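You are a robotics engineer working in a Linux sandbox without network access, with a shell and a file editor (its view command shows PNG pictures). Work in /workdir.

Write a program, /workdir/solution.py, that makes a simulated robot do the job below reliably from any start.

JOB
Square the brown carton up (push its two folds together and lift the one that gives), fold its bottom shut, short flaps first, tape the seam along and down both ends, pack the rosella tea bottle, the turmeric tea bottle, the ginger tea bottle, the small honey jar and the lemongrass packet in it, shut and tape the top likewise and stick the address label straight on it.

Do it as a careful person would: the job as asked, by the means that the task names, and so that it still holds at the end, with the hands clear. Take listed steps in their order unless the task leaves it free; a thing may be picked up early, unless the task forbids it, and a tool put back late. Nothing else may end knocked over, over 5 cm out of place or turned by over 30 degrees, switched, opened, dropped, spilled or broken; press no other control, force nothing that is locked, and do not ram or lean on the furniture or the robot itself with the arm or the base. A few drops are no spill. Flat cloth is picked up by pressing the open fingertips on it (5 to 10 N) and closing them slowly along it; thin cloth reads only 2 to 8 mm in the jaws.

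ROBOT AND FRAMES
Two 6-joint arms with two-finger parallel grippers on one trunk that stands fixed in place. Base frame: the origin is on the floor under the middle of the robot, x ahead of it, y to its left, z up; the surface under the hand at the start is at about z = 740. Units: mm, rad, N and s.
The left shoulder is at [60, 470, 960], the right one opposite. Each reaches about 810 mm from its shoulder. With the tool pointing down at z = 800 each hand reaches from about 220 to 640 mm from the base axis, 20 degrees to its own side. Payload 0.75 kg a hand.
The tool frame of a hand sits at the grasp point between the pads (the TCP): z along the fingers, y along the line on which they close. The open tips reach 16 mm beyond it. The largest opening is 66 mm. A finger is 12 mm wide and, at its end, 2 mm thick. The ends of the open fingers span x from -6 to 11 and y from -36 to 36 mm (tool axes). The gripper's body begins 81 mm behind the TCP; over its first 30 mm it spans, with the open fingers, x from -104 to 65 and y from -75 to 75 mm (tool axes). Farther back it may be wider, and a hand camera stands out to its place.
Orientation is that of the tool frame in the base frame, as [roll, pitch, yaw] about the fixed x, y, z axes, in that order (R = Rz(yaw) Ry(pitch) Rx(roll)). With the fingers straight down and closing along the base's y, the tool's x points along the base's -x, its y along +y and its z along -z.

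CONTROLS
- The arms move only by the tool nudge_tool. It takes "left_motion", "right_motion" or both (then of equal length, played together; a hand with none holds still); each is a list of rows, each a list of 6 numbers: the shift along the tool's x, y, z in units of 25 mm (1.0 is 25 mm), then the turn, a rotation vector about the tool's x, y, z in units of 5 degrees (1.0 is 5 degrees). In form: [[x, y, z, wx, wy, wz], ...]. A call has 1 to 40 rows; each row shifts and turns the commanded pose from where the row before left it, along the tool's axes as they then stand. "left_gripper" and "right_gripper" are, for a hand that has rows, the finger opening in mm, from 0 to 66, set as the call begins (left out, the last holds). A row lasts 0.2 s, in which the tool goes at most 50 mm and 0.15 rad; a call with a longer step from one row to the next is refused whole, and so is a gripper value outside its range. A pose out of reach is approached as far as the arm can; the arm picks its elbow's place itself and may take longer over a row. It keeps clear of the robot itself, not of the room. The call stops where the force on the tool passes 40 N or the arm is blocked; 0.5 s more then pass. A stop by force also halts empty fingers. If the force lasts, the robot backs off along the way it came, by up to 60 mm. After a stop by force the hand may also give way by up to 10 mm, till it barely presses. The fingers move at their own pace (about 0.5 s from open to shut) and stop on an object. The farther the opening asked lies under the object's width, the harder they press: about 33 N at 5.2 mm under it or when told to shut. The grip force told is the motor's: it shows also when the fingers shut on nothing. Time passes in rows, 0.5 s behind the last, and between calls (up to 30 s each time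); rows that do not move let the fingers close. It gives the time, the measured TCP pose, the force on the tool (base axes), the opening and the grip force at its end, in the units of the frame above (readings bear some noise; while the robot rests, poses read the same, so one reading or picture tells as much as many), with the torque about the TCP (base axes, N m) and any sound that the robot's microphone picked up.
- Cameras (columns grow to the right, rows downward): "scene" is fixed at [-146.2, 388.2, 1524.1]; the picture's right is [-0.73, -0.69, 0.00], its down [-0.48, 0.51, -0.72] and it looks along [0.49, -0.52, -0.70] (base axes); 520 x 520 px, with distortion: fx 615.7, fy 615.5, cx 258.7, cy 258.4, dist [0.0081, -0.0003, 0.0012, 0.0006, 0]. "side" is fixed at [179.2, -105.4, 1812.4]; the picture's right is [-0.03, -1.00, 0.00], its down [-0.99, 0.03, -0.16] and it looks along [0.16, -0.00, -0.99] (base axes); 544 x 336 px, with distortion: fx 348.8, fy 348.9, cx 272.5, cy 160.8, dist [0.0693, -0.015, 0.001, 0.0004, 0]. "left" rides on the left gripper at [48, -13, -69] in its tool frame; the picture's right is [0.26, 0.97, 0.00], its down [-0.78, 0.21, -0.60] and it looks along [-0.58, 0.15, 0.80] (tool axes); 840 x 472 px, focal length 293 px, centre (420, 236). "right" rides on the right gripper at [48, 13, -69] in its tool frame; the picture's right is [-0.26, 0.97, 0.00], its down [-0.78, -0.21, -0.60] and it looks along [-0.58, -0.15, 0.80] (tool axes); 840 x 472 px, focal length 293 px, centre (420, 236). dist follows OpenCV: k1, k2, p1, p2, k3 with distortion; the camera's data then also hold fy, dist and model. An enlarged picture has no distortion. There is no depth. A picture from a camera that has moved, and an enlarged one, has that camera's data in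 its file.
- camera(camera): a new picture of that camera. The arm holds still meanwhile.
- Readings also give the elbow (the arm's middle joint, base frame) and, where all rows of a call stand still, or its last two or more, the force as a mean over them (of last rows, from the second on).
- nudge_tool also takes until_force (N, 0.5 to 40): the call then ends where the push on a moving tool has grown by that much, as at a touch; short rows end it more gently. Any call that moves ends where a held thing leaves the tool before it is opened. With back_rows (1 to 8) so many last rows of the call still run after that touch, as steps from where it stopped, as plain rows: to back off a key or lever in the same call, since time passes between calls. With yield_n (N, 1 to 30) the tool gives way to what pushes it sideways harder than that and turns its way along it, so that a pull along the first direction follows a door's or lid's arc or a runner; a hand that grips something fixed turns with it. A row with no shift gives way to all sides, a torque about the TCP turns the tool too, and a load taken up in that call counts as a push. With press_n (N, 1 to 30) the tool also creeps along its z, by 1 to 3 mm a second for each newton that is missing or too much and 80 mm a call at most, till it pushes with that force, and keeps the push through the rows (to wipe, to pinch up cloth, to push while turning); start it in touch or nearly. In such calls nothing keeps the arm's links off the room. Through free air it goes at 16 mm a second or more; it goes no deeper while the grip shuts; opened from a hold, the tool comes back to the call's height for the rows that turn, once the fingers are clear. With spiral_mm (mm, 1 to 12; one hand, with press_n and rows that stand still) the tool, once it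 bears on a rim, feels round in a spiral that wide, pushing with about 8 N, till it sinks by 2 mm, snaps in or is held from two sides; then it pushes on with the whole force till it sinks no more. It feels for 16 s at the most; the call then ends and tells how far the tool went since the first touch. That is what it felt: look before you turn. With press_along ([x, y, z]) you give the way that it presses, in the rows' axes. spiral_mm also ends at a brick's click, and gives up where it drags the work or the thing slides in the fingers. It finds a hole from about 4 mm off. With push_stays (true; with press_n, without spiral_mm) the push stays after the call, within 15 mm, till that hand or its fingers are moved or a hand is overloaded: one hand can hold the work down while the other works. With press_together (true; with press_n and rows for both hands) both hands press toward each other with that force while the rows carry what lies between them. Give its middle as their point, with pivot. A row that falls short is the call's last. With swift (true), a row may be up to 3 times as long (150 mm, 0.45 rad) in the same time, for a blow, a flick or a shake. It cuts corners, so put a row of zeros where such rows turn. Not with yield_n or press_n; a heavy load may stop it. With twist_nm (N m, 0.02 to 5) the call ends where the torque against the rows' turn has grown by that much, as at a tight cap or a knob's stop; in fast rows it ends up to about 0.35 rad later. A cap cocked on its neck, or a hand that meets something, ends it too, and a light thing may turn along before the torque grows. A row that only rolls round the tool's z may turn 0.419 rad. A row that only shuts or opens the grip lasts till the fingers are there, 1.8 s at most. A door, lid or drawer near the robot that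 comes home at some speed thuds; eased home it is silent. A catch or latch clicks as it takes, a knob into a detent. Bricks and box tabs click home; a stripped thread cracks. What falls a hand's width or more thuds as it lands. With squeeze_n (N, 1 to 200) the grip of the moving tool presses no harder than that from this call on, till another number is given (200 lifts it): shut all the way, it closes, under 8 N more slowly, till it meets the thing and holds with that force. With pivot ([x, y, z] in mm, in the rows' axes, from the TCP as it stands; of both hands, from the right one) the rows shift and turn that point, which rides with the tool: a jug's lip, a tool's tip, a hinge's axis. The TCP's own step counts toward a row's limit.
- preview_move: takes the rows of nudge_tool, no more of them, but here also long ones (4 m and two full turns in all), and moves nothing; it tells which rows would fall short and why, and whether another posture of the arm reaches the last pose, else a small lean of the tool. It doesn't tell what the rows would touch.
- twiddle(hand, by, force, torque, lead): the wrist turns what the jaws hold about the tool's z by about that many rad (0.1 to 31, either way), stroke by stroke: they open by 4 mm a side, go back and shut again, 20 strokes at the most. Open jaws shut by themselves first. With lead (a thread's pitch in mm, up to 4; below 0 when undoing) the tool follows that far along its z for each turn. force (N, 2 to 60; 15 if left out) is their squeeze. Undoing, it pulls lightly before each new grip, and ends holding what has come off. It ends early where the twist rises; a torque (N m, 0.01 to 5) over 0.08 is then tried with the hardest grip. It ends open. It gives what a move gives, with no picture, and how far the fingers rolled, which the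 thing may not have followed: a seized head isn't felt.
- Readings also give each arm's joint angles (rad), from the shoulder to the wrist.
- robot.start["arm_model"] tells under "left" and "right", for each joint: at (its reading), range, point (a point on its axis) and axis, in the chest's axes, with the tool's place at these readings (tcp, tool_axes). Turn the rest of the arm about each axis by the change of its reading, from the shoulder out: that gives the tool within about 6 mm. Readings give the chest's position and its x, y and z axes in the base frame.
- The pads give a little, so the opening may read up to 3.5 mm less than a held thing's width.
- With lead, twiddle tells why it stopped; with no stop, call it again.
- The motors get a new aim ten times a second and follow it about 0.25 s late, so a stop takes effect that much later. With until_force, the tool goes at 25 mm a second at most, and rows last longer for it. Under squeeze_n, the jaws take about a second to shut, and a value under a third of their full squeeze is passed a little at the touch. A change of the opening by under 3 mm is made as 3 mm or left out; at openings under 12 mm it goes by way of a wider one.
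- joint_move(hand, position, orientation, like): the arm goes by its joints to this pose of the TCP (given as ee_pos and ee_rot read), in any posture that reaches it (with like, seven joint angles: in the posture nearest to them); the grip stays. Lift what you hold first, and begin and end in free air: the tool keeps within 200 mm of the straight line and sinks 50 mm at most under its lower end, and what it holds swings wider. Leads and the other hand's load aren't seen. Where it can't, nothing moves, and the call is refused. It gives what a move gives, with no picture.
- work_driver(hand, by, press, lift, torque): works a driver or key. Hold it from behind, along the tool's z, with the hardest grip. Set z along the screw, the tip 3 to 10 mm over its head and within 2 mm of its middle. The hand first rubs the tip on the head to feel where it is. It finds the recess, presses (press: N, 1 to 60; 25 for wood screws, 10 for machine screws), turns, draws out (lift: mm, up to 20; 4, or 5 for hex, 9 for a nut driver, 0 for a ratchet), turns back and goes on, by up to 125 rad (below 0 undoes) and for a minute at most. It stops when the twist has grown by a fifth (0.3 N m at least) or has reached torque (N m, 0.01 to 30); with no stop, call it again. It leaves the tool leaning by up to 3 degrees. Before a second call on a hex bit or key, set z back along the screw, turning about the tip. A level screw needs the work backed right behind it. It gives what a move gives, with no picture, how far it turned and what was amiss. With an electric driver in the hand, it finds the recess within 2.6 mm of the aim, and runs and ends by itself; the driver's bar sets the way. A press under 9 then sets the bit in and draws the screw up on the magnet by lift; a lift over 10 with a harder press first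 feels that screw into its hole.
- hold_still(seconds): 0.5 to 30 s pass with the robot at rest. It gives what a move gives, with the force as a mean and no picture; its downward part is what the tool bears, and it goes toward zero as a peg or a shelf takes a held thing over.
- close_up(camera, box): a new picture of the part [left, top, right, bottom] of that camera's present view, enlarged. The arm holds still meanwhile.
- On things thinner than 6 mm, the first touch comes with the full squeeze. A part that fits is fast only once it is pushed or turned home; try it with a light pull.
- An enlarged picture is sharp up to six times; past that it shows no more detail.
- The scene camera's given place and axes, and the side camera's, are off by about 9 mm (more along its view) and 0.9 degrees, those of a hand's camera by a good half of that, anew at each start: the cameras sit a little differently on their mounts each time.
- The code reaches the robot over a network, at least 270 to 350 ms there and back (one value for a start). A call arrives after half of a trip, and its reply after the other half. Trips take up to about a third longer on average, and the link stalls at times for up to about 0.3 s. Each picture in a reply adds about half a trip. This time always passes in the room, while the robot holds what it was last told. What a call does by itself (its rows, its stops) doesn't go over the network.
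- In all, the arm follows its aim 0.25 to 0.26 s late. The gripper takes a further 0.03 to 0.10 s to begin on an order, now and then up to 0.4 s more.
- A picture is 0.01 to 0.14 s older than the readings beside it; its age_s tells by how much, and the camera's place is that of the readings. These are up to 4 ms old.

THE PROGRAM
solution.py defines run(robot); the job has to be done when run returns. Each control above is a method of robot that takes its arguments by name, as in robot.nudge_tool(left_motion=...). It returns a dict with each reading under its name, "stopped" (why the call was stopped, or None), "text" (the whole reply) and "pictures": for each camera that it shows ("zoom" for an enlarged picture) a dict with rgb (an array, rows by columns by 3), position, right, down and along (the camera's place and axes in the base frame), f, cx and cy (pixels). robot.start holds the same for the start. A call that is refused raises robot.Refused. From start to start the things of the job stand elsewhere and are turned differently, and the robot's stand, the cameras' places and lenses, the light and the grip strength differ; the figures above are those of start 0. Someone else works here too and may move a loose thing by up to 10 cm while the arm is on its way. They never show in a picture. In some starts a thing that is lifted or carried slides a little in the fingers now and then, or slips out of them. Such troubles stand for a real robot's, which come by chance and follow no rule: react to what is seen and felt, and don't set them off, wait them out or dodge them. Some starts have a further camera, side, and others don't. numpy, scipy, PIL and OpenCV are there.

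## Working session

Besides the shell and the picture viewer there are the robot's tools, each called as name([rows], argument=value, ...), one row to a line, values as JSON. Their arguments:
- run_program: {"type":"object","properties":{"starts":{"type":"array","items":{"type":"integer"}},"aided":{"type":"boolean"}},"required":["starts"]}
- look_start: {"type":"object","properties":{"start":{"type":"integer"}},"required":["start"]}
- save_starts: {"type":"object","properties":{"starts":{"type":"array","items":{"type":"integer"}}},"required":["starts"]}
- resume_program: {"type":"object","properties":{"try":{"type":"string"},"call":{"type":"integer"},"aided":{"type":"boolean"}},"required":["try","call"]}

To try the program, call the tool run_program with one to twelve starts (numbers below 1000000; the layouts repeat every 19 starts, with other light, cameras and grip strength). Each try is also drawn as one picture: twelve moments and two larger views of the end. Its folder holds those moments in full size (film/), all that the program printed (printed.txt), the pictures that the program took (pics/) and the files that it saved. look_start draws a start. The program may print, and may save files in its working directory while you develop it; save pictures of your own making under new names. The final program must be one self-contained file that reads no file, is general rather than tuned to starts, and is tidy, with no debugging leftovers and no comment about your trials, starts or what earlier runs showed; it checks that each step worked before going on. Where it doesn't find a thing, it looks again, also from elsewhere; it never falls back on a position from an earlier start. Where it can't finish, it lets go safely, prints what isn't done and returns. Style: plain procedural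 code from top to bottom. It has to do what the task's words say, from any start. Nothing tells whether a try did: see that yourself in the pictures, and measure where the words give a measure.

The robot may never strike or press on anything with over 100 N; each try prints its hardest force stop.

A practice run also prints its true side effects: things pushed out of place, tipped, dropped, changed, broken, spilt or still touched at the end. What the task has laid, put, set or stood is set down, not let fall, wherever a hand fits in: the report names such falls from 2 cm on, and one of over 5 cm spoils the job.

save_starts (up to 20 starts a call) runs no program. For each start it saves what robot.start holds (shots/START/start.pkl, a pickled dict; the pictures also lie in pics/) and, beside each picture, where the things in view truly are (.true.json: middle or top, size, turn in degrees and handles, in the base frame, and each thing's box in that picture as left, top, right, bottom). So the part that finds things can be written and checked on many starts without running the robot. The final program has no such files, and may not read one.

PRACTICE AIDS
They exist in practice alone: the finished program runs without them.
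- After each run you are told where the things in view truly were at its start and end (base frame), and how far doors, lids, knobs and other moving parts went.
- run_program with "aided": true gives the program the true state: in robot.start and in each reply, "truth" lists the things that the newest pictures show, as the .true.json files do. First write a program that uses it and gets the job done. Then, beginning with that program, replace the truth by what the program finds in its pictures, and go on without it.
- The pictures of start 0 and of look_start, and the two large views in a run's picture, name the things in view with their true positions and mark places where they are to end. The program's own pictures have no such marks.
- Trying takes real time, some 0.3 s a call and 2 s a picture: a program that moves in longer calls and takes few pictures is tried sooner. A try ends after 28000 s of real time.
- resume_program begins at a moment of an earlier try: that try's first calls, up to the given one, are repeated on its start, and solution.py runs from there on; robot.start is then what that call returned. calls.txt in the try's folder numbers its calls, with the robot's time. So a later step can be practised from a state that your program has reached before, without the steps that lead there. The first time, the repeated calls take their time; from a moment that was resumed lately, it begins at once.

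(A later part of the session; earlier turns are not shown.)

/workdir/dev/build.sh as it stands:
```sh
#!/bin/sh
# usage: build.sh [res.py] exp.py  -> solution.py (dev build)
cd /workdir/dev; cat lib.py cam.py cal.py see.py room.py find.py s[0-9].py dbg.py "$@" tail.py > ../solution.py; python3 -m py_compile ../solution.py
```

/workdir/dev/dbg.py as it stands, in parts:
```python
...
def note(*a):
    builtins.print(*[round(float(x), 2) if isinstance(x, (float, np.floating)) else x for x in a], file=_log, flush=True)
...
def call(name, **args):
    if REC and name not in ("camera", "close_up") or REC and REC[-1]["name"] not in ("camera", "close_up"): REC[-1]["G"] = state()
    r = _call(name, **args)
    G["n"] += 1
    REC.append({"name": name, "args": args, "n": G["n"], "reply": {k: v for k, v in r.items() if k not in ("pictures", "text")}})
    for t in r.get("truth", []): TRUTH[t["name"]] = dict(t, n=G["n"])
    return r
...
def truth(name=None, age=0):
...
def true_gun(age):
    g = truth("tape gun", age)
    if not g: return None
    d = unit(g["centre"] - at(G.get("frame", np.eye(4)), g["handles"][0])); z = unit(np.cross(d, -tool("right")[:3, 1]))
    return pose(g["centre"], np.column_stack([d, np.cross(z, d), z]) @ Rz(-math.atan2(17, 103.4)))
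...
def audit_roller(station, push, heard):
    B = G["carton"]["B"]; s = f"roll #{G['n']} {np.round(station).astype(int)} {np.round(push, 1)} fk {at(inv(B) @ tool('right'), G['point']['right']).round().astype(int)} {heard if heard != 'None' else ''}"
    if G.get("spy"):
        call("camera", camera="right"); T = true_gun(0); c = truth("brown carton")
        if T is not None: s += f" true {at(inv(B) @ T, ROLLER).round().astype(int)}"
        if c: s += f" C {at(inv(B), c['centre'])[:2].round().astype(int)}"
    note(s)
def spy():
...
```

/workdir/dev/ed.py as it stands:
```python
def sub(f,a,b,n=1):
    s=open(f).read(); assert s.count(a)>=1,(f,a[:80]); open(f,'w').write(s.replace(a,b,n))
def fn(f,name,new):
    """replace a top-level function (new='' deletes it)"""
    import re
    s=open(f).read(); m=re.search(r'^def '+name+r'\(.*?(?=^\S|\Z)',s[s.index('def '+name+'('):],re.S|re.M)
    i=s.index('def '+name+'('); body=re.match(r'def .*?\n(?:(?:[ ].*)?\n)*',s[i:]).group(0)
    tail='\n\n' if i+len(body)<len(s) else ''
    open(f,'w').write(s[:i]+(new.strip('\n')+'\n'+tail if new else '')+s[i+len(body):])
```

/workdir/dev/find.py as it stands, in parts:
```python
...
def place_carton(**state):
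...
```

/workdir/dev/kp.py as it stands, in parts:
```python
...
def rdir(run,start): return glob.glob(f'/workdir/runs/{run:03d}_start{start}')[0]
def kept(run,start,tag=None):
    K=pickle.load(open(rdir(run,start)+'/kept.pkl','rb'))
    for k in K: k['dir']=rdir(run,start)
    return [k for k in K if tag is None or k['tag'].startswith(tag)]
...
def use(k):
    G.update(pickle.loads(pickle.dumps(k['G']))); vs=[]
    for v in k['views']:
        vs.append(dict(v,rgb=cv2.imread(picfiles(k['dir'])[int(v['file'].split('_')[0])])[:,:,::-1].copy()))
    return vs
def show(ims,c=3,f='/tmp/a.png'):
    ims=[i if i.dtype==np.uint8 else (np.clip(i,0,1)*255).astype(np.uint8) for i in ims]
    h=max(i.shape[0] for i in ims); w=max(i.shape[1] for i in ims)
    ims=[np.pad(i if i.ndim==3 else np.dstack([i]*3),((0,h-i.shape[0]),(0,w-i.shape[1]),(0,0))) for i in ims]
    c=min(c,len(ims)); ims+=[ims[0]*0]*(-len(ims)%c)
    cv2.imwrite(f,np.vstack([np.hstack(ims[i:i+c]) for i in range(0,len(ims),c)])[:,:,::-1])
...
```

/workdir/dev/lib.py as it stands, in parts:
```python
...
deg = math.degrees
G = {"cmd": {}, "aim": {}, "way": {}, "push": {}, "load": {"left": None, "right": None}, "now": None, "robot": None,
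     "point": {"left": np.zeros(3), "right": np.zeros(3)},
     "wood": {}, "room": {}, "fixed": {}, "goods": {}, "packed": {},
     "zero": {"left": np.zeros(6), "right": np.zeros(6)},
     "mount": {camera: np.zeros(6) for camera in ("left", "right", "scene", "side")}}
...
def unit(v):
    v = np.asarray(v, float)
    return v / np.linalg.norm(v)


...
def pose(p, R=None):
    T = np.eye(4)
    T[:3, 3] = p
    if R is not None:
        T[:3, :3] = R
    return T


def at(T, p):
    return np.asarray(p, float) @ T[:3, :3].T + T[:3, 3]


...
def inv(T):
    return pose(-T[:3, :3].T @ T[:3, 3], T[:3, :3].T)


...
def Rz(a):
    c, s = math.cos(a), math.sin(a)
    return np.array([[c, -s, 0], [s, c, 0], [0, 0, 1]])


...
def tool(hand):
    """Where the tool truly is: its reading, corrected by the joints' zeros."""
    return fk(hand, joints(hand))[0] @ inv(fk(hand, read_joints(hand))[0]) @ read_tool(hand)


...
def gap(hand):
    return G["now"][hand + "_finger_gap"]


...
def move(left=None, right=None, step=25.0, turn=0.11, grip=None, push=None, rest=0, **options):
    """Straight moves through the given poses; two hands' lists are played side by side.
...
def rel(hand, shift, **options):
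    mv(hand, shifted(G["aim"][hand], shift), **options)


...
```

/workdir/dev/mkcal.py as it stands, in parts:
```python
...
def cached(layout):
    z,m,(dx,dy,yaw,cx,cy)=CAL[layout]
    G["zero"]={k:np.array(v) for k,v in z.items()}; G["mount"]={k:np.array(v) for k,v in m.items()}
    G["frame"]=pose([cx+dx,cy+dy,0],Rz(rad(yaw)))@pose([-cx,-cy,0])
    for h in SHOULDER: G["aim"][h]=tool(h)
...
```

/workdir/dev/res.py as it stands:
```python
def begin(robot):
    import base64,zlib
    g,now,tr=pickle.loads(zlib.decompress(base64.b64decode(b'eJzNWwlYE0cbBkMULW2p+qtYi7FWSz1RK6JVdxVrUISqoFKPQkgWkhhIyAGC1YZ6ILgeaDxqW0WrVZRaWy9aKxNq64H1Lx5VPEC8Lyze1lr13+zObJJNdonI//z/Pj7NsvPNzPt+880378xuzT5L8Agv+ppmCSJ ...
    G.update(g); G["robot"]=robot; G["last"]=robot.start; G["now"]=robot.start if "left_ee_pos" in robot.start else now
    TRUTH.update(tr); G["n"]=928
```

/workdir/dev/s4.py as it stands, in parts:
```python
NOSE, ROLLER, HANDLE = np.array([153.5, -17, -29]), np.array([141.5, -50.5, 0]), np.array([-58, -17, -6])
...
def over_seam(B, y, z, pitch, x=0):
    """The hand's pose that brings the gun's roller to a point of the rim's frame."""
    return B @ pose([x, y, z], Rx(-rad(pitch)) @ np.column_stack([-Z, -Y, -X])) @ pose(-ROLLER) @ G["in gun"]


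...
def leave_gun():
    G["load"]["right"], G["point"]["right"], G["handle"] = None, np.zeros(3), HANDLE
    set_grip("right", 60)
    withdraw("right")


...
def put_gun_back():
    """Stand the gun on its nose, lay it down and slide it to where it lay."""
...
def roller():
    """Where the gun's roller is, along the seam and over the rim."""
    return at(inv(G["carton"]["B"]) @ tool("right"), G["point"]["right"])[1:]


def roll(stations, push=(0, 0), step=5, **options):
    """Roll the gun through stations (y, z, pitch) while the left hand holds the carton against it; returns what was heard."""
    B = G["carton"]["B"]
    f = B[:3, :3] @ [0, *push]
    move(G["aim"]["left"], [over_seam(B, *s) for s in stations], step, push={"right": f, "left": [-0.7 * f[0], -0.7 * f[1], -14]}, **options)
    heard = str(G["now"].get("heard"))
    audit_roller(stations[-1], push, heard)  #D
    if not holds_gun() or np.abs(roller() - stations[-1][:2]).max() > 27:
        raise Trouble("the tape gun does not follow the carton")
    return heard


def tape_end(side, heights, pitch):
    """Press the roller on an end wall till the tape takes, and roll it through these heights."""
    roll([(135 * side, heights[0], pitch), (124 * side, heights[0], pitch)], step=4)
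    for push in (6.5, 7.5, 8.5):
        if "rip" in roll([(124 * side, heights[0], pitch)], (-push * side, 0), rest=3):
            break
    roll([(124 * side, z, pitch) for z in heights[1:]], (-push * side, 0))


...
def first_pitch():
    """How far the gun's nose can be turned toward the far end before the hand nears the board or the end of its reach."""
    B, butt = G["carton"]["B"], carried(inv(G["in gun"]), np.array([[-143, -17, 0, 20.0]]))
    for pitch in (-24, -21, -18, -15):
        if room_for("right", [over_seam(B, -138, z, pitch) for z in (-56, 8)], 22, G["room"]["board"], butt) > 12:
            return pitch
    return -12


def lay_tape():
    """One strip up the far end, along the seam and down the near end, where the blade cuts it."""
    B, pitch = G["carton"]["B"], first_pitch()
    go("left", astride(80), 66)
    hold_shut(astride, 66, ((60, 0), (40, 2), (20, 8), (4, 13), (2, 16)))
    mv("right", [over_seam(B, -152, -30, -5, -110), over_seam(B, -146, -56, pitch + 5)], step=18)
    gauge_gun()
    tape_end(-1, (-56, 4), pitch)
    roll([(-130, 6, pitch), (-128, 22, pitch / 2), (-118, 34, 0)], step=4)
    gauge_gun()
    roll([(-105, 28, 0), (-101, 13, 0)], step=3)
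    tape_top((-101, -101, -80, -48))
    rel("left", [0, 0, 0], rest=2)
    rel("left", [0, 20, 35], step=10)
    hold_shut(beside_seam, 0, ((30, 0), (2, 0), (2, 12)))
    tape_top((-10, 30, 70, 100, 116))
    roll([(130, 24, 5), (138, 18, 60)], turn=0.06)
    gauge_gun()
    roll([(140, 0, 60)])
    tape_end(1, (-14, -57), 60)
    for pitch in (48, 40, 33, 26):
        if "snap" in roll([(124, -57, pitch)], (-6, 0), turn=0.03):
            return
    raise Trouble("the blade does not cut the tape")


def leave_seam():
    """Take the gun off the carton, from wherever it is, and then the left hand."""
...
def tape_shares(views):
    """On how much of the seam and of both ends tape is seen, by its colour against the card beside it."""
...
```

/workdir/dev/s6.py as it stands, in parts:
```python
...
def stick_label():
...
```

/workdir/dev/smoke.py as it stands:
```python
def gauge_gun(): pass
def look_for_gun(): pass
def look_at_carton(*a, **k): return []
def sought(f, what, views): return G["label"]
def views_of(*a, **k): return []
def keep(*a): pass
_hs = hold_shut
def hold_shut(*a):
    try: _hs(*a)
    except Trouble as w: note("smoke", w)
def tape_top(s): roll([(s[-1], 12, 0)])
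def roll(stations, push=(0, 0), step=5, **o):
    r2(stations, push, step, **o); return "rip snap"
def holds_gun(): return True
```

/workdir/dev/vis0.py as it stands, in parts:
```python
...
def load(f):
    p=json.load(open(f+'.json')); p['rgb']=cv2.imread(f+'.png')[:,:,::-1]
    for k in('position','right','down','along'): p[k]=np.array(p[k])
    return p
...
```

```bash
cd /workdir/dev
python3 - <<'E'
from ed import *
fn('s4.py','tape_end','''def tape_end(side, heights, pitch):
    """Roll the gun along an end wall through these heights, and press harder where the tape is not heard to unwind."""
    roll([(135 * side, heights[0], pitch), (124 * side, heights[0], pitch)], step=4)
    push = 8
    for z in heights:
        while "rip" not in roll([(124 * side, z, pitch)], (-push * side, 0), rest=2) and push < 11:
            push += 1.5
''')
sub('s4.py','''    f = B[:3, :3] @ [0, *push]
    move(G["aim"]["left"], [over_seam(B, *s) for s in stations], step, push={"right": f, "left": [-0.7 * f[0], -0.7 * f[1], -14]}, **options)''',
'''    pushes = {"right": B[:3, :3] @ [0, *push], "left": B[:3, :3] @ [0, max(0, -0.6 * push[0]), -15]}
    move(G["aim"]["left"], [over_seam(B, *s) for s in stations], step, push=pushes, **options)''')
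sub('s4.py','''    tape_end(-1, (-56, 4), pitch)
    roll([(-130, 6, pitch), (-128, 22, pitch / 2), (-118, 34, 0)], step=4)''','''    tape_end(-1, (-51, -29, -7), pitch)
    roll([(-130, -5, pitch), (-132, 8, pitch), (-128, 22, pitch / 2), (-118, 34, 0)], step=4)''')
sub('s4.py','over_seam(B, -146, -56, pitch + 5)','over_seam(B, -146, -51, pitch + 5)')
sub('s4.py','for z in (-56, 8)]','for z in (-51, 8)]')
sub('s4.py','tape_end(1, (-14, -57), 60)','tape_end(1, (-18, -39, -58), 60)')
sub('s4.py','roll([(124, -57, pitch)], (-6, 0), turn=0.03)','roll([(124, -58, pitch)], (-6.5, 0), turn=0.03)')
E
cat > e41.py <<'E'
def run(robot):
    begin(robot); B, pitch = G["carton"]["B"], -24
    import re, inspect
    try:
        tape_end(-1, (-51, -29, -7), pitch)
        roll([(-130, -5, pitch), (-132, 8, pitch), (-128, 22, pitch / 2), (-118, 34, 0)], step=4)
        gauge_gun()
        roll([(-105, 28, 0), (-101, 13, 0)], step=3)
        tape_top((-101, -101, -80, -48))
        rel("left", [0, 0, 0], rest=2)
        rel("left", [0, 20, 35], step=10)
        hold_shut(beside_seam, 0, ((30, 0), (2, 0), (2, 12)))
        tape_top((-10, 30, 70, 100, 116))
        roll([(130, 24, 5), (138, 18, 60)], turn=0.06)
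        gauge_gun()
        roll([(140, 0, 60)])
        tape_end(1, (-18, -39, -58), 60)
        for pitch in (48, 40, 33, 26):
            if "snap" in roll([(124, -58, pitch)], (-6.5, 0), turn=0.03):
                break
    except Trouble as why: note("TROUBLE", why)
    leave_seam(); gauge_gun(); put_gun_back(); leave_gun(); look_for_gun()
    place_carton(flaps=[70, 70, 90, 90])
    tape_shares(look_at_carton(15, 30, out=160))
    place_carton(flaps=[90, 90, 90, 90])
    G["step"] = 9; note("== 9", G["n"])
    stick_label()
E
sed -i 's/    r2(stations, push, step, \*\*o); return "rip snap"/    move(G["aim"]["left"], [over_seam(G["carton"]["B"], *s) for s in stations], step, **o); return "rip snap"/' smoke.py
./build.sh res.py e41.py smoke.py; python3 dry.py 76 3 928 2>&1 | tail -5; grep -c . /tmp/dry/log.txt; grep -E "TROUB|CRASH" /tmp/dry/log.txt; ./build.sh res.py e41.py
```

```text
dry: calls 76 time 1983 | last: END 1005 1983
20
```

resume_program(try="076_start3", call=928, aided=true)

```text
start 3: the program ran to its end; ended at 2023 s after 127 calls; force stops 0; side effects: none; picture: runs/078_start3/film.png
truly, at the start (base frame, mm): brown carton middle [349.0, -175.0, 742.0], turned -75.0 degrees; rosella tea bottle middle [310.0, 1.0, 795.0], turned 140.0 degrees; brown carton inside top [291.0, -190.0, 818.0], turned -75.0 degrees; turmeric tea bottle middle [402.0, 162.0, 795.0], turned 49.0 degrees; ginger tea bottle middle [344.0, 283.0, 795.0], turned -18.0 degrees; small honey jar middle [407.0, 50.0, 772.0], turned -82.0 degrees; lemongrass packet middle [466.0, 251.0, 770.0], turned 174.0 degrees; address label middle [572.0, 131.0, 815.0], turned -82.0 degrees; brown carton left wall middle [340.0, -141.0, 748.0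], turned to 2.0 degrees (shut 90.0, open 0.0); brown carton left top flap middle [436.0, -114.0, 748.0], turned to 0.0 degrees (shut 90.0, open 0.0); brown carton front top flap middle [449.0, -147.0, 742.0], turned to 0.0 degrees (shut 90.0, open 0.0); brown carton back wall middle [389.0, -319.0, 751.0], turned to 178.0 degrees (shut 90.0, open 0.0); brown carton left bottom flap middle [243.0, -167.0, 748.0], turned to 0.0 degrees (shut 90.0, open 0.0); brown carton front bottom flap middle [249.0, -202.0, 742.0], turned to 0.0 degrees (shut 90.0, open 0.0); brown carton back top flap middle [489.0, -292.0, 751.0], turned to 0.0 degrees (shut 90.0, open 0.0); brown carton back bottom flap middle [288.0, -347.0, 751.0], turned to 0.0 degrees (shut 90.0, open 0.0)
truly, at the end (base frame, mm): brown carton middle [303.0, -233.0, 807.0], turned 154.0 degrees; address label middle [323.0, -199.0, 875.0], turned -116.0 degrees; brown carton front top flap middle [320.0, -199.0, 873.0], turned to 90.2 degrees (shut 90.0, open 0.0); brown carton left top flap middle [402.0, -197.0, 869.0], turned to 89.9 degrees (shut 90.0, open 0.0); blue tape gun middle [459.0, -558.0, 769.0], turned 26.0 degrees; brown carton left wall middle [437.0, -213.0, 807.0], turned to 89.2 degrees (shut 90.0, open 0.0); brown carton back top flap middle [353.0, -129.0, 873.0], turned to 90.2 degrees (shut 90.0, open 0.0); brown carton right top flap middle [270.0, -131.0, 869.0], turned to 89.9 degrees (shut 90.0, open 0.0); brown carton front bottom flap middle [320.0, -199.0, 742.0], turned to 90.0 degrees (shut 90.0, open 0.0); brown carton back wall middle [369.0, -94.0, 807.0], turned to 90.8 degrees (shut 90.0, open 0.0); label feeder middle [598.0, 135.0, 777.0], turned -82.0 degrees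; brown carton right wall middle [236.0, -115.0, 807.0], turned to 89.2 degrees (shut 90.0, open 0.0)
truly, parts that move: brown carton left wall turns from 90 (shut) to 0 (open) degrees: 2 at the start, 2 to 89.3 on the way, 89.2 at the end; brown carton left top flap turns from 90 (shut) to 0 (open) degrees: 0 at the start, 0 to 90 on the way, 89.9 at the end; brown carton front top flap turns from 90 (shut) to 0 (open) degrees: 0 at the start, 0 to 90.3 on the way, 90.2 at the end; brown carton back wall turns from 90 (shut) to 0 (open) degrees: 178 at the start, 90.7 to 178 on the way, 90.8 at the end; brown carton left bottom flap turns from 90 (shut) to 0 (open) degrees: 0 at the start, 0 to 0 on the way, 0 at the end; brown carton front bottom flap turns from 90 (shut) to 0 (open) degrees: 0 at the start, 0 to 90 on the way, 90 at the end; brown carton back top flap turns from 90 (shut) to 0 (open) degrees: 0 at the start, 0 to 90.3 on the way, 90.2 at the end; brown carton back bottom flap turns from 90 (shut) to 0 (open) degrees: 0 at the start, 0 to 0 on the way, 0 at the end
```

```bash
cd /workdir/dev; cut -c1-200 ../runs/078_start3/log.txt | sed 's/  */ /g' | grep -v "gun off"
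```

```text
roll #929 [-124 -51 -24] [0 0] fk [ -2 -126 -51] 
roll #930 [-124 -51 -24] [8 0] fk [ 3 -110 -47] rip
roll #931 [-124 -29 -24] [8 0] fk [ 3 -106 -26] rip
roll #932 [-124 -7 -24] [8 0] fk [ 5 -105 -2] 
roll #933 [-124 -7 -24] [9.5 0. ] fk [ 4 -104 -1] rip
roll #934 [-118 34 0] [0 0] fk [ -2 -118 34] 
gauge [3.3 3.1 0.5 0.5] 0.64
roll #938 [-101 13 0] [0 0] fk [ -2 -102 14] 
roll #939 [-101 14 0] [ 1 -8] fk [ -4 -99 12] 
roll #940 [-101 12 0] [ 1 -8] fk [ -7 -97 6] 
roll #941 [-80 6 0] [ 1 -8] fk [ -2 -81 5] rip
roll #942 [-48 5 0] [ 1 -8] fk [ -1 -49 5] rip
hold #947 t=1800 |l [ 372 -112 891] e=[ 0 1 -4] F=[ 0 3 18] g=0.0
 C=[ 304 -232 807] 154.2/90 bt=90 fb=90 ft=90 lt=90 lw=89 rt=90 rw=89
roll #948 [-10 5 0] [ 1 -8] fk [ -1 -11 5] rip
roll #949 [30 5 0] [ 1 -8] fk [-1 29 5] rip
roll #950 [70 5 0] [ 1 -8] fk [-1 69 6] rip
roll #951 [100 6 0] [ 1 -8] fk [ -2 100 6] rip
roll #952 [116 6 0] [ 1 -8] fk [ -4 114 3] 
roll #954 [138 18 60] [0 0] fk [ -2 139 16] 
gauge [-0.6 -0.2 -0.5 -1.5] 0.71
roll #958 [140 0 60] [0 0] fk [ -4 141 0] 
roll #959 [124 -18 60] [0 0] fk [ -2 129 -19] 
roll #960 [124 -18 60] [-8 0] fk [ -3 116 -14] rip
roll #961 [124 -39 60] [-8 0] fk [ -4 113 -32] rip
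roll #962 [124 -58 60] [-8 0] fk [ -4 113 -51] 
roll #963 [124 -58 60] [-9.5 0. ] fk [ -3 112 -50] 
roll #964 [124 -58 60] [-11. 0.] fk [ -2 111 -50] 
roll #965 [124 -58 48] [-6.5 0. ] fk [ -4 109 -53] 
roll #966 [124 -58 40] [-6.5 0. ] fk [ -3 109 -52] snap
gauge [ 5.1 -1. 2.3 -2.7] 0.52
gun turned by 0
gun 0.66 0.65 (461,-556,26)
carton 0.41 #997 (339,-167,64) shear 2 flaps [70 70 97 99] | off [ 65.3 136. 5.5] yaw -0.4 th 89 [90.2, 90.3, 90.0, 90.0]
taped [1.0, 1.0, 1.0]
== 9 997
label 0.86 0.63 (570,132,8)
label plan 10.0 (20, 0, 1)
label gripped #1011 t=1935 |l [513 121 822] e=[-1 2 0] F=[-8 6 8] g=1.5
 label [15.7 0.6 47.5] yaw 0.4 tilt 37
press 38 #1031 t=1976 |l [ 273 -175 899] e=[-1 2 -1] F=[ 1 -2 2] g=0.0 |r [ 359 -217 893] e=[-1 -1 -4] F=[-2 -2 9] g=43.7
 C=[ 304 -232 807] 154.2/90 bt=90 fb=90 ft=90 lt=90 lw=89 rt=90 rw=89
 label [2.3 0.7 6.5] yaw 0.4 tilt 14
press 0 #1034 t=1982 |l [ 272 -174 893] e=[-1 2 -7] F=[ 1 -4 -1] g=0.0 |r [ 326 -199 894] e=[ 0 0 -3] F=[ 0 0 10] g=43.3
 C=[ 304 -232 807] 154.2/90 bt=90 fb=90 ft=90 lt=90 lw=89 rt=90 rw=89
 label [2.3 0.7 2.5] yaw 0.4 tilt 3
press -38 #1040 t=1997 |l [198 -90 973] e=[-2 0 0] F=[ 1 -11 -3] g=12.2 |r [ 290 -184 893] e=[-1 -1 -4] F=[ 0 -1 10] g=43.7
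 C=[ 303 -232 807] 154.2/90 bt=90 fb=90 ft=90 lt=90 lw=89 rt=90 rw=89
 label [ 0.5 -0.2 -5.5] yaw 0.4 tilt 0
carton 0.43 #1054 (337,-164,65) shear 2 flaps [90 90 90 90] | off [ 63.7 139.7 5.5] yaw 0.6 th 89 [90.2, 90.2, 89.9, 89.9]
 label [ 2.8 -2.4 -5.5] yaw -0.6 tilt 0
END 1055 2023
```

View /workdir/runs/078_start3/film.png

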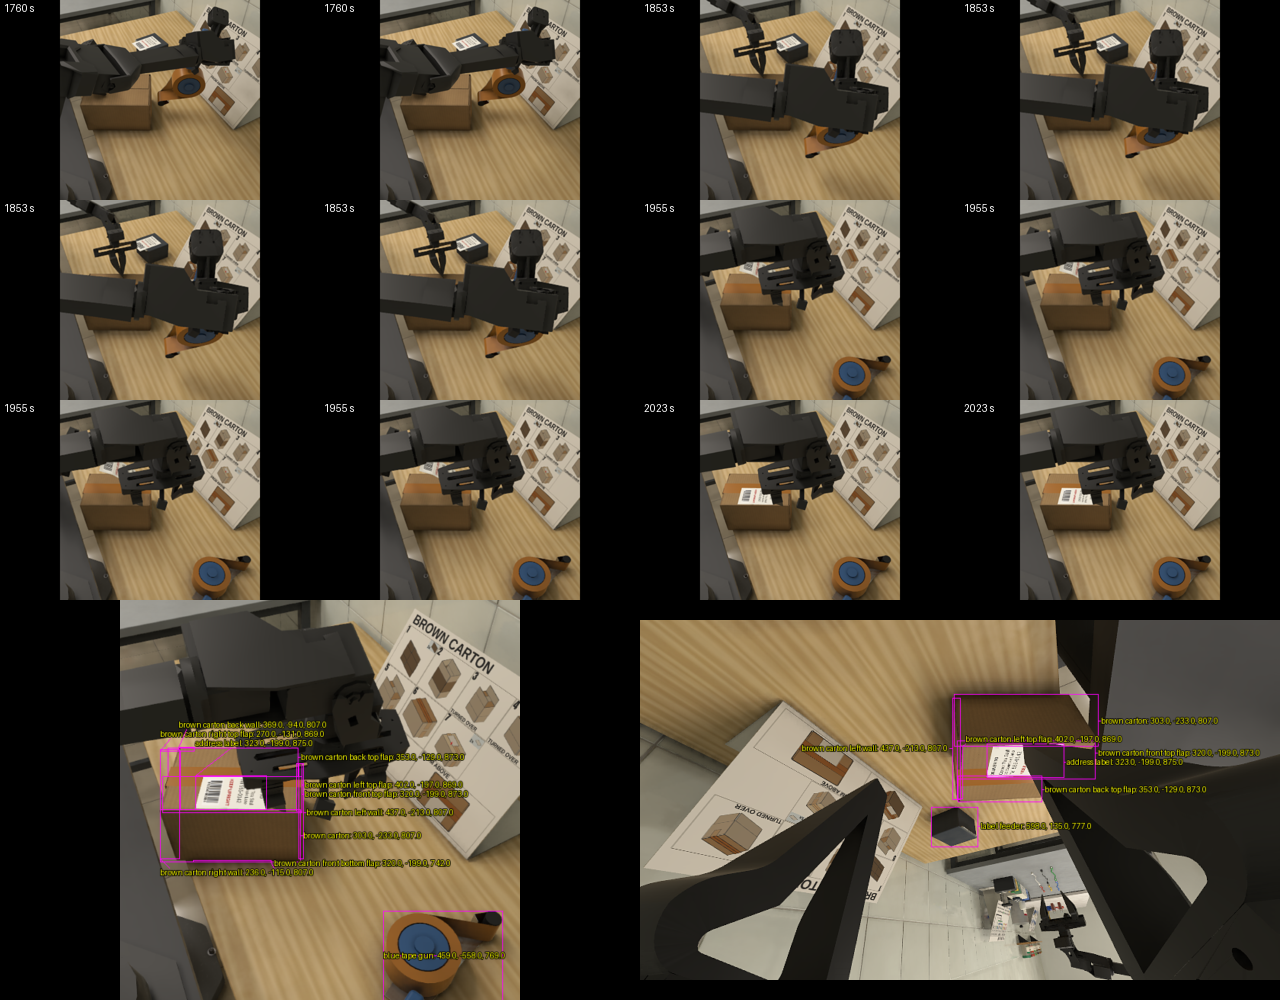

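```bash
cd /workdir/dev; python3 - <<'E'
from ed import *
sub('dbg.py','''    if G.get("spy"):
        call("camera", camera="right"); T = true_gun(0); c = truth("brown carton")
        if T is not None: s += f" true {at(inv(B) @ T, ROLLER).round().astype(int)}"
        if c: s += f" C {at(inv(B), c['centre'])[:2].round().astype(int)}"
''','''    T = true_gun(0)
    if T is not None: s += f" true {at(inv(B) @ T, ROLLER).round().astype(int)} g {gap('right'):.1f}"
''')
E
cat > t15.py <<'E'
exec(open('/workdir/dev/kp.py').read())
run,start,a,b=map(int,sys.argv[1:5])
for r in pickle.load(open(rdir(run,start)+'/rec.pkl','rb')):
    if 'G' in r: G.update(r['G'])
    if 'left_ee_pos' in r['reply']: G['now']=r['reply']
    g=[t for t in r['reply'].get('truth',[]) if t['name'].endswith('gun')]
    if g and a<=r['n']<=b and r['name']=='nudge_tool':
        g=g[0]; F=G['frame']; c=at(F,g['centre']); d=unit(c-at(F,g['handles'][0])); z=unit(np.cross(d,-tool('right')[:3,1]))
        K=inv(G['carton']['B'])@pose(c,np.column_stack([d,np.cross(z,d),z])@Rz(-math.atan2(17,103.4)))
        print(r['n'],'fk',roller().round(),'true',at(K,ROLLER).round(),'psi %.0f'%deg(math.atan2(-K[1,0],-K[2,0])),gap('right'),r['reply'].get('heard'))
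E
python3 t15.py 78 3 929 966
```

```text
929 fk [-126.  -51.] true [  -2. -125.  -49.] psi -23 21.8 None
930 fk [-110.  -47.] true [   4. -125.  -56.] psi -20 22.9 rip
931 fk [-106.  -26.] true [   5. -123.  -37.] psi -20 22.9 rip
932 fk [-105.   -2.] true [   7. -124.  -15.] psi -19 22.9 None
933 fk [-104.   -1.] true [   7. -124.  -14.] psi -19 23.3 rip
934 fk [-118.   34.] true [   7. -120.   33.] psi 1 21.8 None
938 fk [-102.   14.] true [  -3. -102.   15.] psi 1 21.8 None
939 fk [-99.  12.] true [ -6. -99.  15.] psi 1 21.8 None
940 fk [-97.   6.] true [ -9. -98.   7.] psi 1 21.8 None
941 fk [-81.   5.] true [ -5. -83.   7.] psi 2 21.8 rip
942 fk [-49.   5.] true [ -3. -50.   7.] psi 1 21.8 rip
943 fk [-49.   5.] true [ -3. -50.   7.] psi 1 21.8 None
944 fk [-49.   5.] true [ -3. -48.   8.] psi 1 21.8 None
945 fk [-49.   5.] true [ -3. -50.   7.] psi 1 21.8 None
946 fk [-49.   5.] true [ -3. -50.   7.] psi 1 21.8 None
947 fk [-49.   5.] true [ -5. -48.   8.] psi 1 21.8 None
948 fk [-11.   5.] true [ -2. -10.   7.] psi 1 21.8 rip
949 fk [29.  5.] true [-4. 32.  7.] psi 0 21.8 rip
950 fk [69.  6.] true [-5. 70.  7.] psi 0 21.8 rip
951 fk [100.   6.] true [ -5. 101.   7.] psi 0 21.8 rip
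952 fk [114.   3.] true [ -7. 116.   4.] psi 0 21.8 None
953 fk [128.   2.] true [ -6. 130.   3.] psi 47 21.8 None
954 fk [139.  16.] true [ -5. 141.  17.] psi 60 21.8 None
958 fk [141.  -0.] true [ -5. 139.   4.] psi 61 21.8 None
959 fk [129. -19.] true [ -4. 128. -16.] psi 61 21.8 None
960 fk [116. -14.] true [ -7. 127. -25.] psi 57 22.9 rip
961 fk [113. -32.] true [ -6. 127. -45.] psi 57 23.3 rip
962 fk [113. -51.] true [ -8. 128. -66.] psi 56 23.3 None
963 fk [112. -50.] true [ -8. 128. -66.] psi 56 23.7 None
964 fk [111. -50.] true [ -8. 128. -66.] psi 56 23.7 None
965 fk [109. -53.] true [ -9. 129. -66.] psi 44 23.7 None
966 fk [109. -52.] true [ -8. 131. -63.] psi 37 23.7 snap
```

```bash
cd /workdir/dev; cat > /tmp/w.py <<'E'
exec(open('/workdir/dev/kp.py').read())
ims=[]
for tag in ('label gripped','label taken','hanging label','labelled'):
    k=kept(78,3,tag)[0]; vs=use(k); print(tag,[(v['camera'],v['rgb'].shape) for v in vs])
    for v in vs:
        if tag=='labelled' and v['camera']=='side': continue
        im=v['rgb']; s=300/im.shape[0]; ims.append(cv2.resize(im,None,fx=s,fy=s,interpolation=cv2.INTER_AREA)[:,:450] if im.shape[1]<1.5*im.shape[0] else cv2.resize(im,None,fx=s,fy=s,interpolation=cv2.INTER_AREA)[:,40:490])
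show(ims,3)
E
python3 /tmp/w.py; sed -n '/^def find_label/,/^def spots_of/p' find.py; sed -n 1,84p see.py
```

```text
label gripped [('left', (472, 840, 3))]
label taken [('scene', (520, 520, 3)), ('side', (333, 544, 3)), ('left', (472, 840, 3))]
hanging label [('scene', (520, 520, 3)), ('side', (333, 544, 3)), ('left', (472, 840, 3))]
labelled [('right', (472, 840, 3)), ('right', (472, 840, 3)), ('scene', (520, 520, 3)), ('side', (333, 544, 3))]
def find_label(views):
    """The frame of the label on its feeder: at its middle, x from its free end into the feeder."""
    points = grid(WHOLE[0], (-250, 480), TABLE + 75, 2.5)
    white = chart(views, "white", points) * on_table(points)
    score, L = places(white, points, [((0, 0), (57, 38), 0)], np.radians(np.arange(-80, 81, 2)))[0]
    L, edges = refined(views, shifted(L, [0, 0, 75]), [LABEL], (5, 5, 3), dark=True)
    note("label", round(score, 2), round(edges, 2), show_frame(L))  #D
    if score < 0.5:
        return None
    G["room"]["feeder"] = [solid(L, (-33, 85), (-60, 60), (-75, 0))]
    G["room"]["label"] = [solid(L, (-53, 0), (-35, 35), (-2, 0))]
    return L


def spots_of(views, kind, xs, ys, number, floor=TABLE):


def tint(view):
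    """Log brightness and two log colour ratios of each pixel, less those of the table's wood."""
    c = np.log(view["rgb"].astype(np.float32) + 4)
    return np.dstack([c[..., 1], c[..., 1] - c[..., 0], c[..., 2] - c[..., 1]]) - G["wood"].get(view["camera"], 0)


def sampled(view, image, points):
    """The image's values at a 2-D array of points; NaN outside of it."""
    uv = project(view, points).astype(np.float32)
    return cv2.remap(image, uv[..., 0], uv[..., 1], cv2.INTER_LINEAR, borderValue=(math.nan,) * 3)


def grid(xs, ys, z, mm):
    x, y = np.meshgrid(np.arange(*xs, mm), np.arange(*ys, mm), indexing="ij")
    return np.dstack([x, y, np.full(x.shape, float(z))])


def learn_wood(views):
    points, found = grid((280, 700), (-500, 330), TABLE, 10), {}
    for view in views:
        c = sampled(view, tint(view), points)
        found.setdefault(view["camera"], []).append(c[c[..., 0] > 4.3])
    G["wood"] = {camera: np.median(np.vstack(c), 0) for camera, c in found.items()}


def ramp(value, none, full):
    return np.clip((value - none) / (full - none), 0, 1)


COLOURS = {
    "wood": lambda l, a, b: ramp(np.hypot(a + 0.02, b), 0.16, 0.08) * ramp(l, -0.8, -0.6),
    "shade": lambda l, a, b: ramp(l, 0.1, -0.7),
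    "white": lambda l, a, b: ramp(l, -0.1, 0.15) * ramp(b, 0.12, 0.22) * ramp(a, 0.36, 0.28),
    "gold": lambda l, a, b: ramp(b, -0.15, -0.4) * ramp(a, -0.4, -0.25) * ramp(a, 0.25, 0.15),
    "green": lambda l, a, b: ramp(a - 0.5 * np.maximum(b, 0), 0.1, 0.25) * ramp(b, 0.4, 0.3),
    "blue": lambda l, a, b: ramp(b, 0.42, 0.55) * ramp(a, 0.25, 0.35),
}


def is_robot(c):
    return (c[..., 0] < -0.55) & (np.hypot(c[..., 1] - 0.15, c[..., 2] - 0.35) < 0.25)


def chart(views, colour, points):
    """How much the points of a level plane show that colour, over all views in which no arm hides them."""
    total, weights = 0, 1e-4
    for view in views:
        c = sampled(view, tint(view), points)
        ray = view["T"][:3, 3] - points
        weight = np.isfinite(c[..., 0]) * np.where(is_robot(c), 0.1, 1) * ray[..., 2] ** 2 / (ray ** 2).sum(-1)
        total, weights = total + weight * COLOURS[colour](*np.nan_to_num(c).transpose(2, 0, 1)), weights + weight
    return (total / weights).astype(np.float32)


def beyond(u, v, centre, half, radius=0):
    """How far points lie outside of a rectangle with rounded corners; below 0 inside."""
    du, dv = np.abs(u - centre[0]) - half[0], np.abs(v - centre[1]) - half[1]
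    return np.hypot(np.maximum(du, 0), np.maximum(dv, 0)) + np.minimum(np.maximum(du, dv), 0) - radius


def places(values, points, shapes, yaws=(0,), number=1, allowed=True):
    """The best places (score, frame) for shapes that are high in a chart and low round it."""
    mm = points[1, 0, 0] - points[0, 0, 0]
    n = int(max(math.hypot(*np.abs(c) + h) + r + 12 for c, h, r in shapes) / mm)
    x, y = np.mgrid[-n:n + 1, -n:n + 1] * mm
    scores = []
    for yaw in yaws:
        u, v = x * math.cos(yaw) + y * math.sin(yaw), y * math.cos(yaw) - x * math.sin(yaw)
        kernel = 0
        for shape in shapes:
            d = beyond(u, v, *shape)
            inner, outer = (d < 0) & (d > -25), (d > 2) & (d < 12)
            kernel = kernel + (inner / inner.sum() - outer / outer.sum()) / len(shapes)
        scores.append(cv2.filter2D(values, -1, kernel, borderType=cv2.BORDER_REPLICATE))
    score, turn, found = np.max(scores, 0) * allowed, np.argmax(scores, 0), []
    for _ in range(number):
        i = np.unravel_index(score.argmax(), score.shape)
        found.append((float(score[i]), pose([*points[i][:2], TABLE], Rz(yaws[turn[i]]))))
        score[np.linalg.norm(points - points[i], axis=-1) < 32] = 0
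    return found
```

View /tmp/a.png

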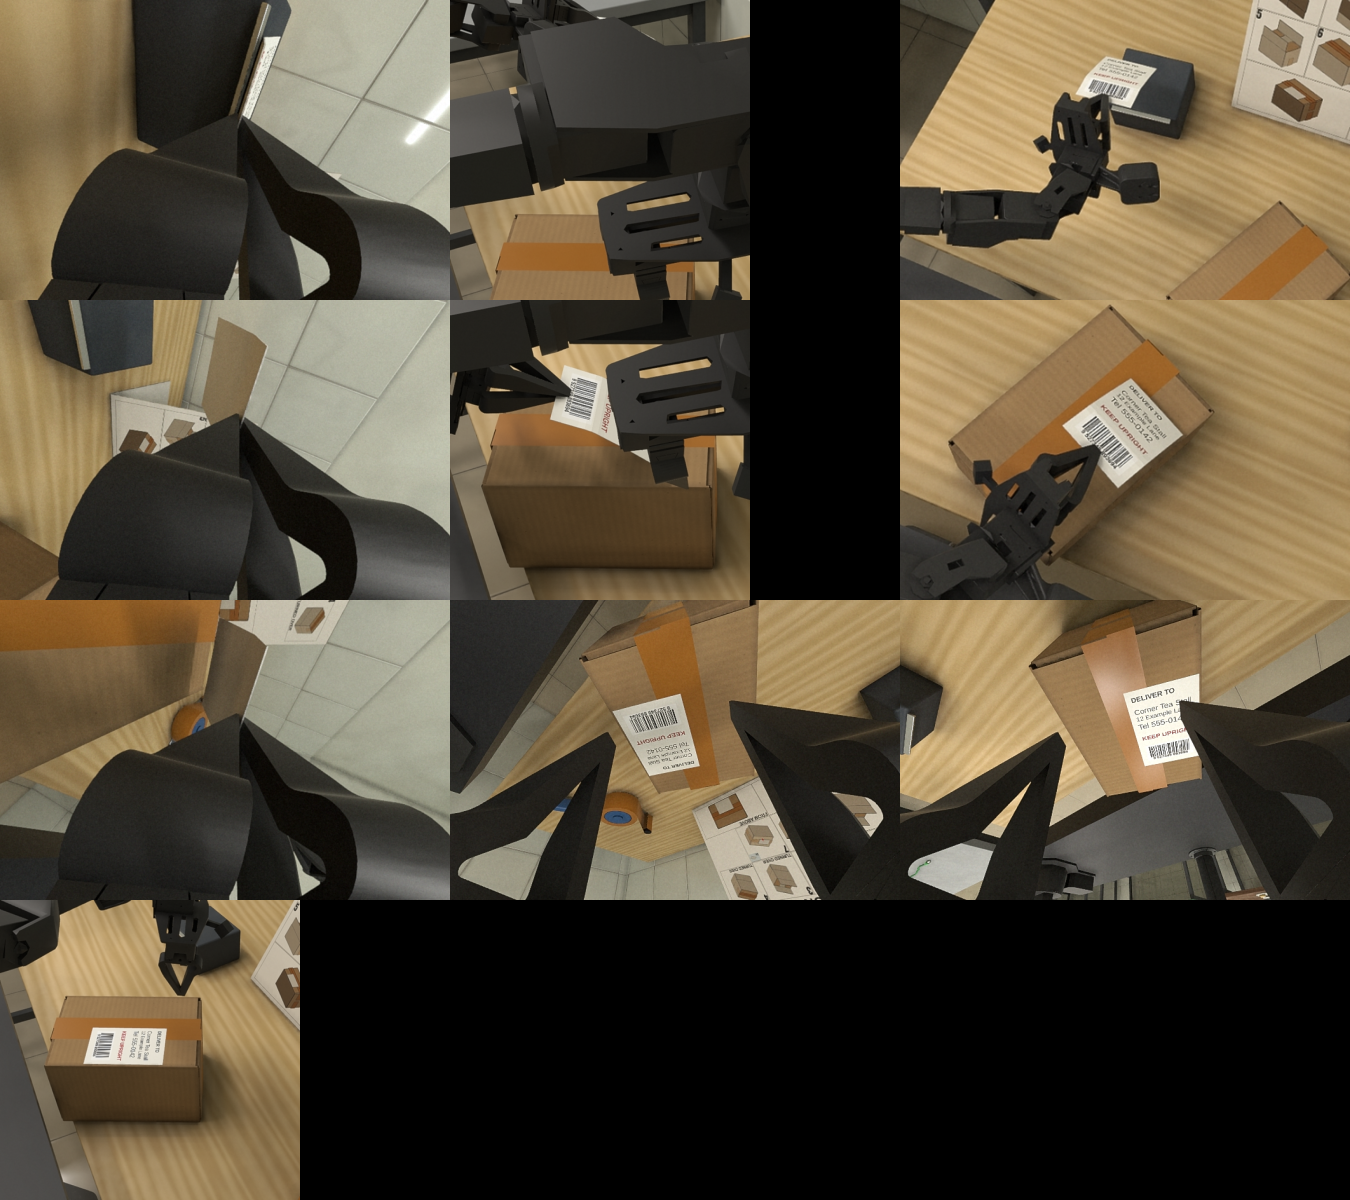

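```bash
cd /workdir/dev; sed -n '/^def views_from_above/,/^def square_up/p' s2.py; sed -n '/^def views_of/,/^def look_for_goods/p' s1.py; sed -n '/^def obstacles/,$p' room.py; sed -n '/^def place_carton/,$p' find.py
```

```text
def views_from_above(ends, out):
    """Pictures of the carton that the right hand takes from over its ends, and those of the fixed cameras."""
    B, views = G["carton"]["B"], []
    top = max(np.vstack(panels_of(**G["carton"]))[:, 2].max() + 45, B[2, 3] + 110)
    for side in ends:
        heading = math.atan2(-side * B[1, 1], -side * B[0, 1])
        poses = [pose([*at(B, [0, (out - k * 4) * side, 0])[:2], top], down(heading, rad(6 - k * 2))) for k in range(12)]
        go("right", next((T for T in poses if room_for("right", [T], 66, G["room"]["board"]) > 20), poses[-1]), 66)
        views.append(picture("right"))
    return views + views_of(at(B, [0, 0, -50]), 240, ())


def look_at_carton(span, flap_span=0, ends=(1, -1), out=85):
    """Measure the opened carton anew, in a wider search if it is not where it should be; returns the views."""
    views, believed = views_from_above(ends, out), dict(G["carton"])
    keep("carton", views)  #D
    for search in (span, 45, 100):
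        place_carton(**believed)
        score = fit_carton(views, search, flap_span)
        audit_carton(f"carton {score:.2f}")  #D
        if score > 0.36:
            return views
    raise Trouble("the carton is not seen in the shape that it should have")


def square_up():
def views_of(point, radius, hands=SHOULDER):
    return [close_view(camera, point, radius) for camera in G["fixed"]] + [picture(hand) for hand in hands]


def calibrate():
    """Show the hands' cameras the table from many postures and correct the arms' readings by them."""
    furnish(175, 560)
    G["room"]["unknown"] = [solid(np.eye(4), (0, 900), (-900, 600), (TABLE, 870))]
    for hand in SHOULDER if tool("left")[1, 3] < -tool("right")[1, 3] else ("right", "left"):
        go(hand, fk(hand, TOUR[hand][0])[0], 66)
    views = []
    for stop in zip(*TOUR.values()):
        move(*[between(hand, G["aim"][hand], fk(hand, q)[0], 30)[1:] for hand, q in zip(TOUR, stop)], step=36, turn=0.12)
        views += [picture(hand) for hand in SHOULDER]
    go(*LOOKOUTS[0])
    views.append(picture("right"))
    rest()
    for camera in ("scene", "side"):
        try:
            views.append(picture(camera))
            G["fixed"][camera] = views[-1]
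        except Trouble:
            pass
    views += views_of([650, -200, 850], 300) + views_of([400, 50, 770], 300, ()) + views_of([380, -400, 750], 300, ())
    agreeing = adjust(views)
    note("calibrated", agreeing, {h: np.degrees(z).round(1) for h, z in G["zero"].items()})  #D
    if agreeing < 300:
        raise Trouble("the cameras' pictures do not agree")
    G["aim"] = {hand: tool(hand) for hand in SHOULDER}
    learn_wood(views)
    find_table(views)
    return views


def sought(finder, what, views):
    """What a finder makes of the views; where it finds nothing, the hands look from elsewhere too."""
    for hand, lookout in LOOKOUTS + [(None, None)]:
        found = finder(views)
        keep(what, views)  #D
        if found is not None:
            rest()
            return found
        if hand:
            rest(*[h for h in SHOULDER if h != hand])
            go(hand, lookout, 66)
            views = views + [picture(hand)]
    raise Trouble(f"the {what} cannot be seen")


def survey():
    views = calibrate()
    G["goods"] = dict.fromkeys(["jar", "packet", "bottle 1", "bottle 2", "bottle 3"])
    G["gun"], G["label"] = sought(find_gun, "tape gun", views), sought(find_label, "label", views)
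    G["flat"] = sought(find_flat, "flat carton", views)
    sought(find_goods, "goods", views)
    del G["room"]["unknown"]
    G["work"] = pose([max(355, G["table"]["near"] + 105), -160, TABLE], Rz(rad(68)))
    fit_frame()  #D


def look_for_goods():
def obstacles(*without):
    return [s for name, solids in G["room"].items() if not name.startswith(without) for s in solids]


def posture(hand, T, flip=False):
    """Joint angles for a pose that lies well within the arm's reach, else None."""
    q = ik(hand, T, flip)
    if q is None or np.linalg.norm(at(T, [0, 0, -HAND]) - SHOULDER[hand]) > 599 or abs(q[4]) < 0.15:
        return None
    return q if within(q - G["zero"][hand], 0.06) else None


def room_for(hand, poses, opening, solids, load=None):
    """The least gap that the arm and its load keep at these poses; -1000 if one is out of reach."""
    postures = [posture(hand, T) for T in poses]
    if any(q is None for q in postures) or (len(poses) > 1 and np.abs(np.diff(postures, axis=0)).max() > 2.5):
        return -1000.0
    balls = [arm_balls(hand, q, opening) for q in postures] + ([] if load is None else [carried(T, load) for T in poses])
    return distance(np.vstack(balls), solids)


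def route(hand, start, goal):
    """Joint angles at which to stop on a free way to the goal."""
    other = "left" if hand == "right" else "right"
    solids, others = obstacles(), arm_balls(other, joints(other), gap(other))

    def room(q):
        balls = arm_balls(hand, q, gap(hand))
        apart = np.linalg.norm(balls[:, None, :3] - others[:, :3], axis=2) - balls[:, 3:] - others[:, 3]
        return min(distance(balls, solids), apart.min() - 25)

    ends = [(fk(hand, q)[0][:3, 3], room(q)) for q in (start, goal)]

    def free(q):
        need = min(25, *(gap_ + 0.15 * np.linalg.norm(fk(hand, q)[0][:3, 3] - p) for p, gap_ in ends)) - 4
        return within(q - G["zero"][hand], 0.01) and room(q) > need

    chance = np.random.default_rng(0)
    for spread in np.linspace(0, 0.7, 1500):
        vias = [start + (goal - start) * t + chance.normal(0, spread, 6) for t in (0.25, 0.75)] if spread else []
        legs = list(zip([start] + vias, vias + [goal]))
        if all(free(q) and q[2] > 0.45 for q in vias) and all(
                free(q) for a, b in legs for q in np.linspace(a, b, 3 + int(np.abs(b - a).max() / 0.05))[1:-1]):
            return [q for a, b in legs for q in np.linspace(a, b, 2 + int((np.abs(b - a) * [1, 1, 1, 0.8, 1, 0.3]).max() / 0.9))[1:]]
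    raise Trouble(f"the {hand} hand finds no free way")


def set_grip(hand, opening, **options):
    return rel(hand, [0, 0, 0], grip=opening, rest=3, **options)


def go(hand, T, opening=None, flip=False):
    """Take an empty hand to a pose by a free way, its fingers set first."""
    if opening is not None and abs(gap(hand) - opening) > 2:
        set_grip(hand, opening, squeeze_n=200)
    goal = ik(hand, T, flip)
    if goal is None:
        raise Trouble(f"the {hand} hand cannot reach {np.round(T[:3, 3])}")
    for q in route(hand, joints(hand), goal):
        swing(hand, q)


def rest(*hands):
    for hand in hands or SHOULDER:
        if np.abs(G["aim"][hand] - REST[hand]).max() > 0.01:
            go(hand, REST[hand], 66)


def withdraw(*hands):
    """Back the hands out along their fingers and upward, as far as they can."""
    for hand in hands:
        back = -G["aim"][hand][:3, 2]
        for shift in (40 * back + 30 * Z, 40 * back, 20 * back):
            if ik(hand, shifted(G["aim"][hand], shift)) is not None:
                rel(hand, shift, step=10)
                break


def tip_at(point, R, end=(4, 0, 16)):
    """The pose with the fingers' ends at a point."""
    return pose(np.asarray(point, float) - R @ end, R)


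def bearing(hand, point):
    return math.atan2(point[1] - SHOULDER[hand][1], point[0] - SHOULDER[hand][0])
def place_carton(**state):
    carton = G.setdefault("carton", {})
    carton.update(state)
    G["room"]["carton"] = []
    for a, b, c, _ in panels_of(**carton):
        frame = pose(a, axes(np.cross(b - a, c - a), b - a))
        G["room"]["carton"].append(solid(frame, (0, np.linalg.norm(b - a)), (0, np.linalg.norm(c - a)), (0, 0), 2))
    G["room"]["inside"] = [solid(carton["B"], (-78, 78), (-113, 113), (-carton["depth"], -60))]


def fit_carton(views, span, flap_span):
    """Refine the carton's place, shear and flaps; returns how well its edges agree with the views."""
    B, shear, flaps, depth = (G["carton"][key] for key in ("B", "shear", "flaps", "depth"))
    flaps = np.array(flaps, float)

    def body(x):
        return panels_of(nudged(B, x), shear + x[3], flaps, depth)

    x, score = fit(views, lambda x: body(x)[:8 if flap_span == 0 else 4], (span, span, span / 2.5, 4), body)
    B, shear = nudged(B, x), shear + x[3]
    for i in range(4 if flap_span else 0):
        def leaves(x):
            return panels_of(B, shear, flaps + np.eye(4)[i] * x[0], depth)

        turn, edges = fit(views, lambda x: [leaves(x)[4 + i]], (flap_span,), leaves)
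        flaps[i] += turn[0] if edges > 0.35 else 0
    x, score = fit(views, body, (4, 4, 2, 2), body)
    place_carton(B=nudged(B, x), shear=shear + x[3], flaps=flaps)
    return score
```

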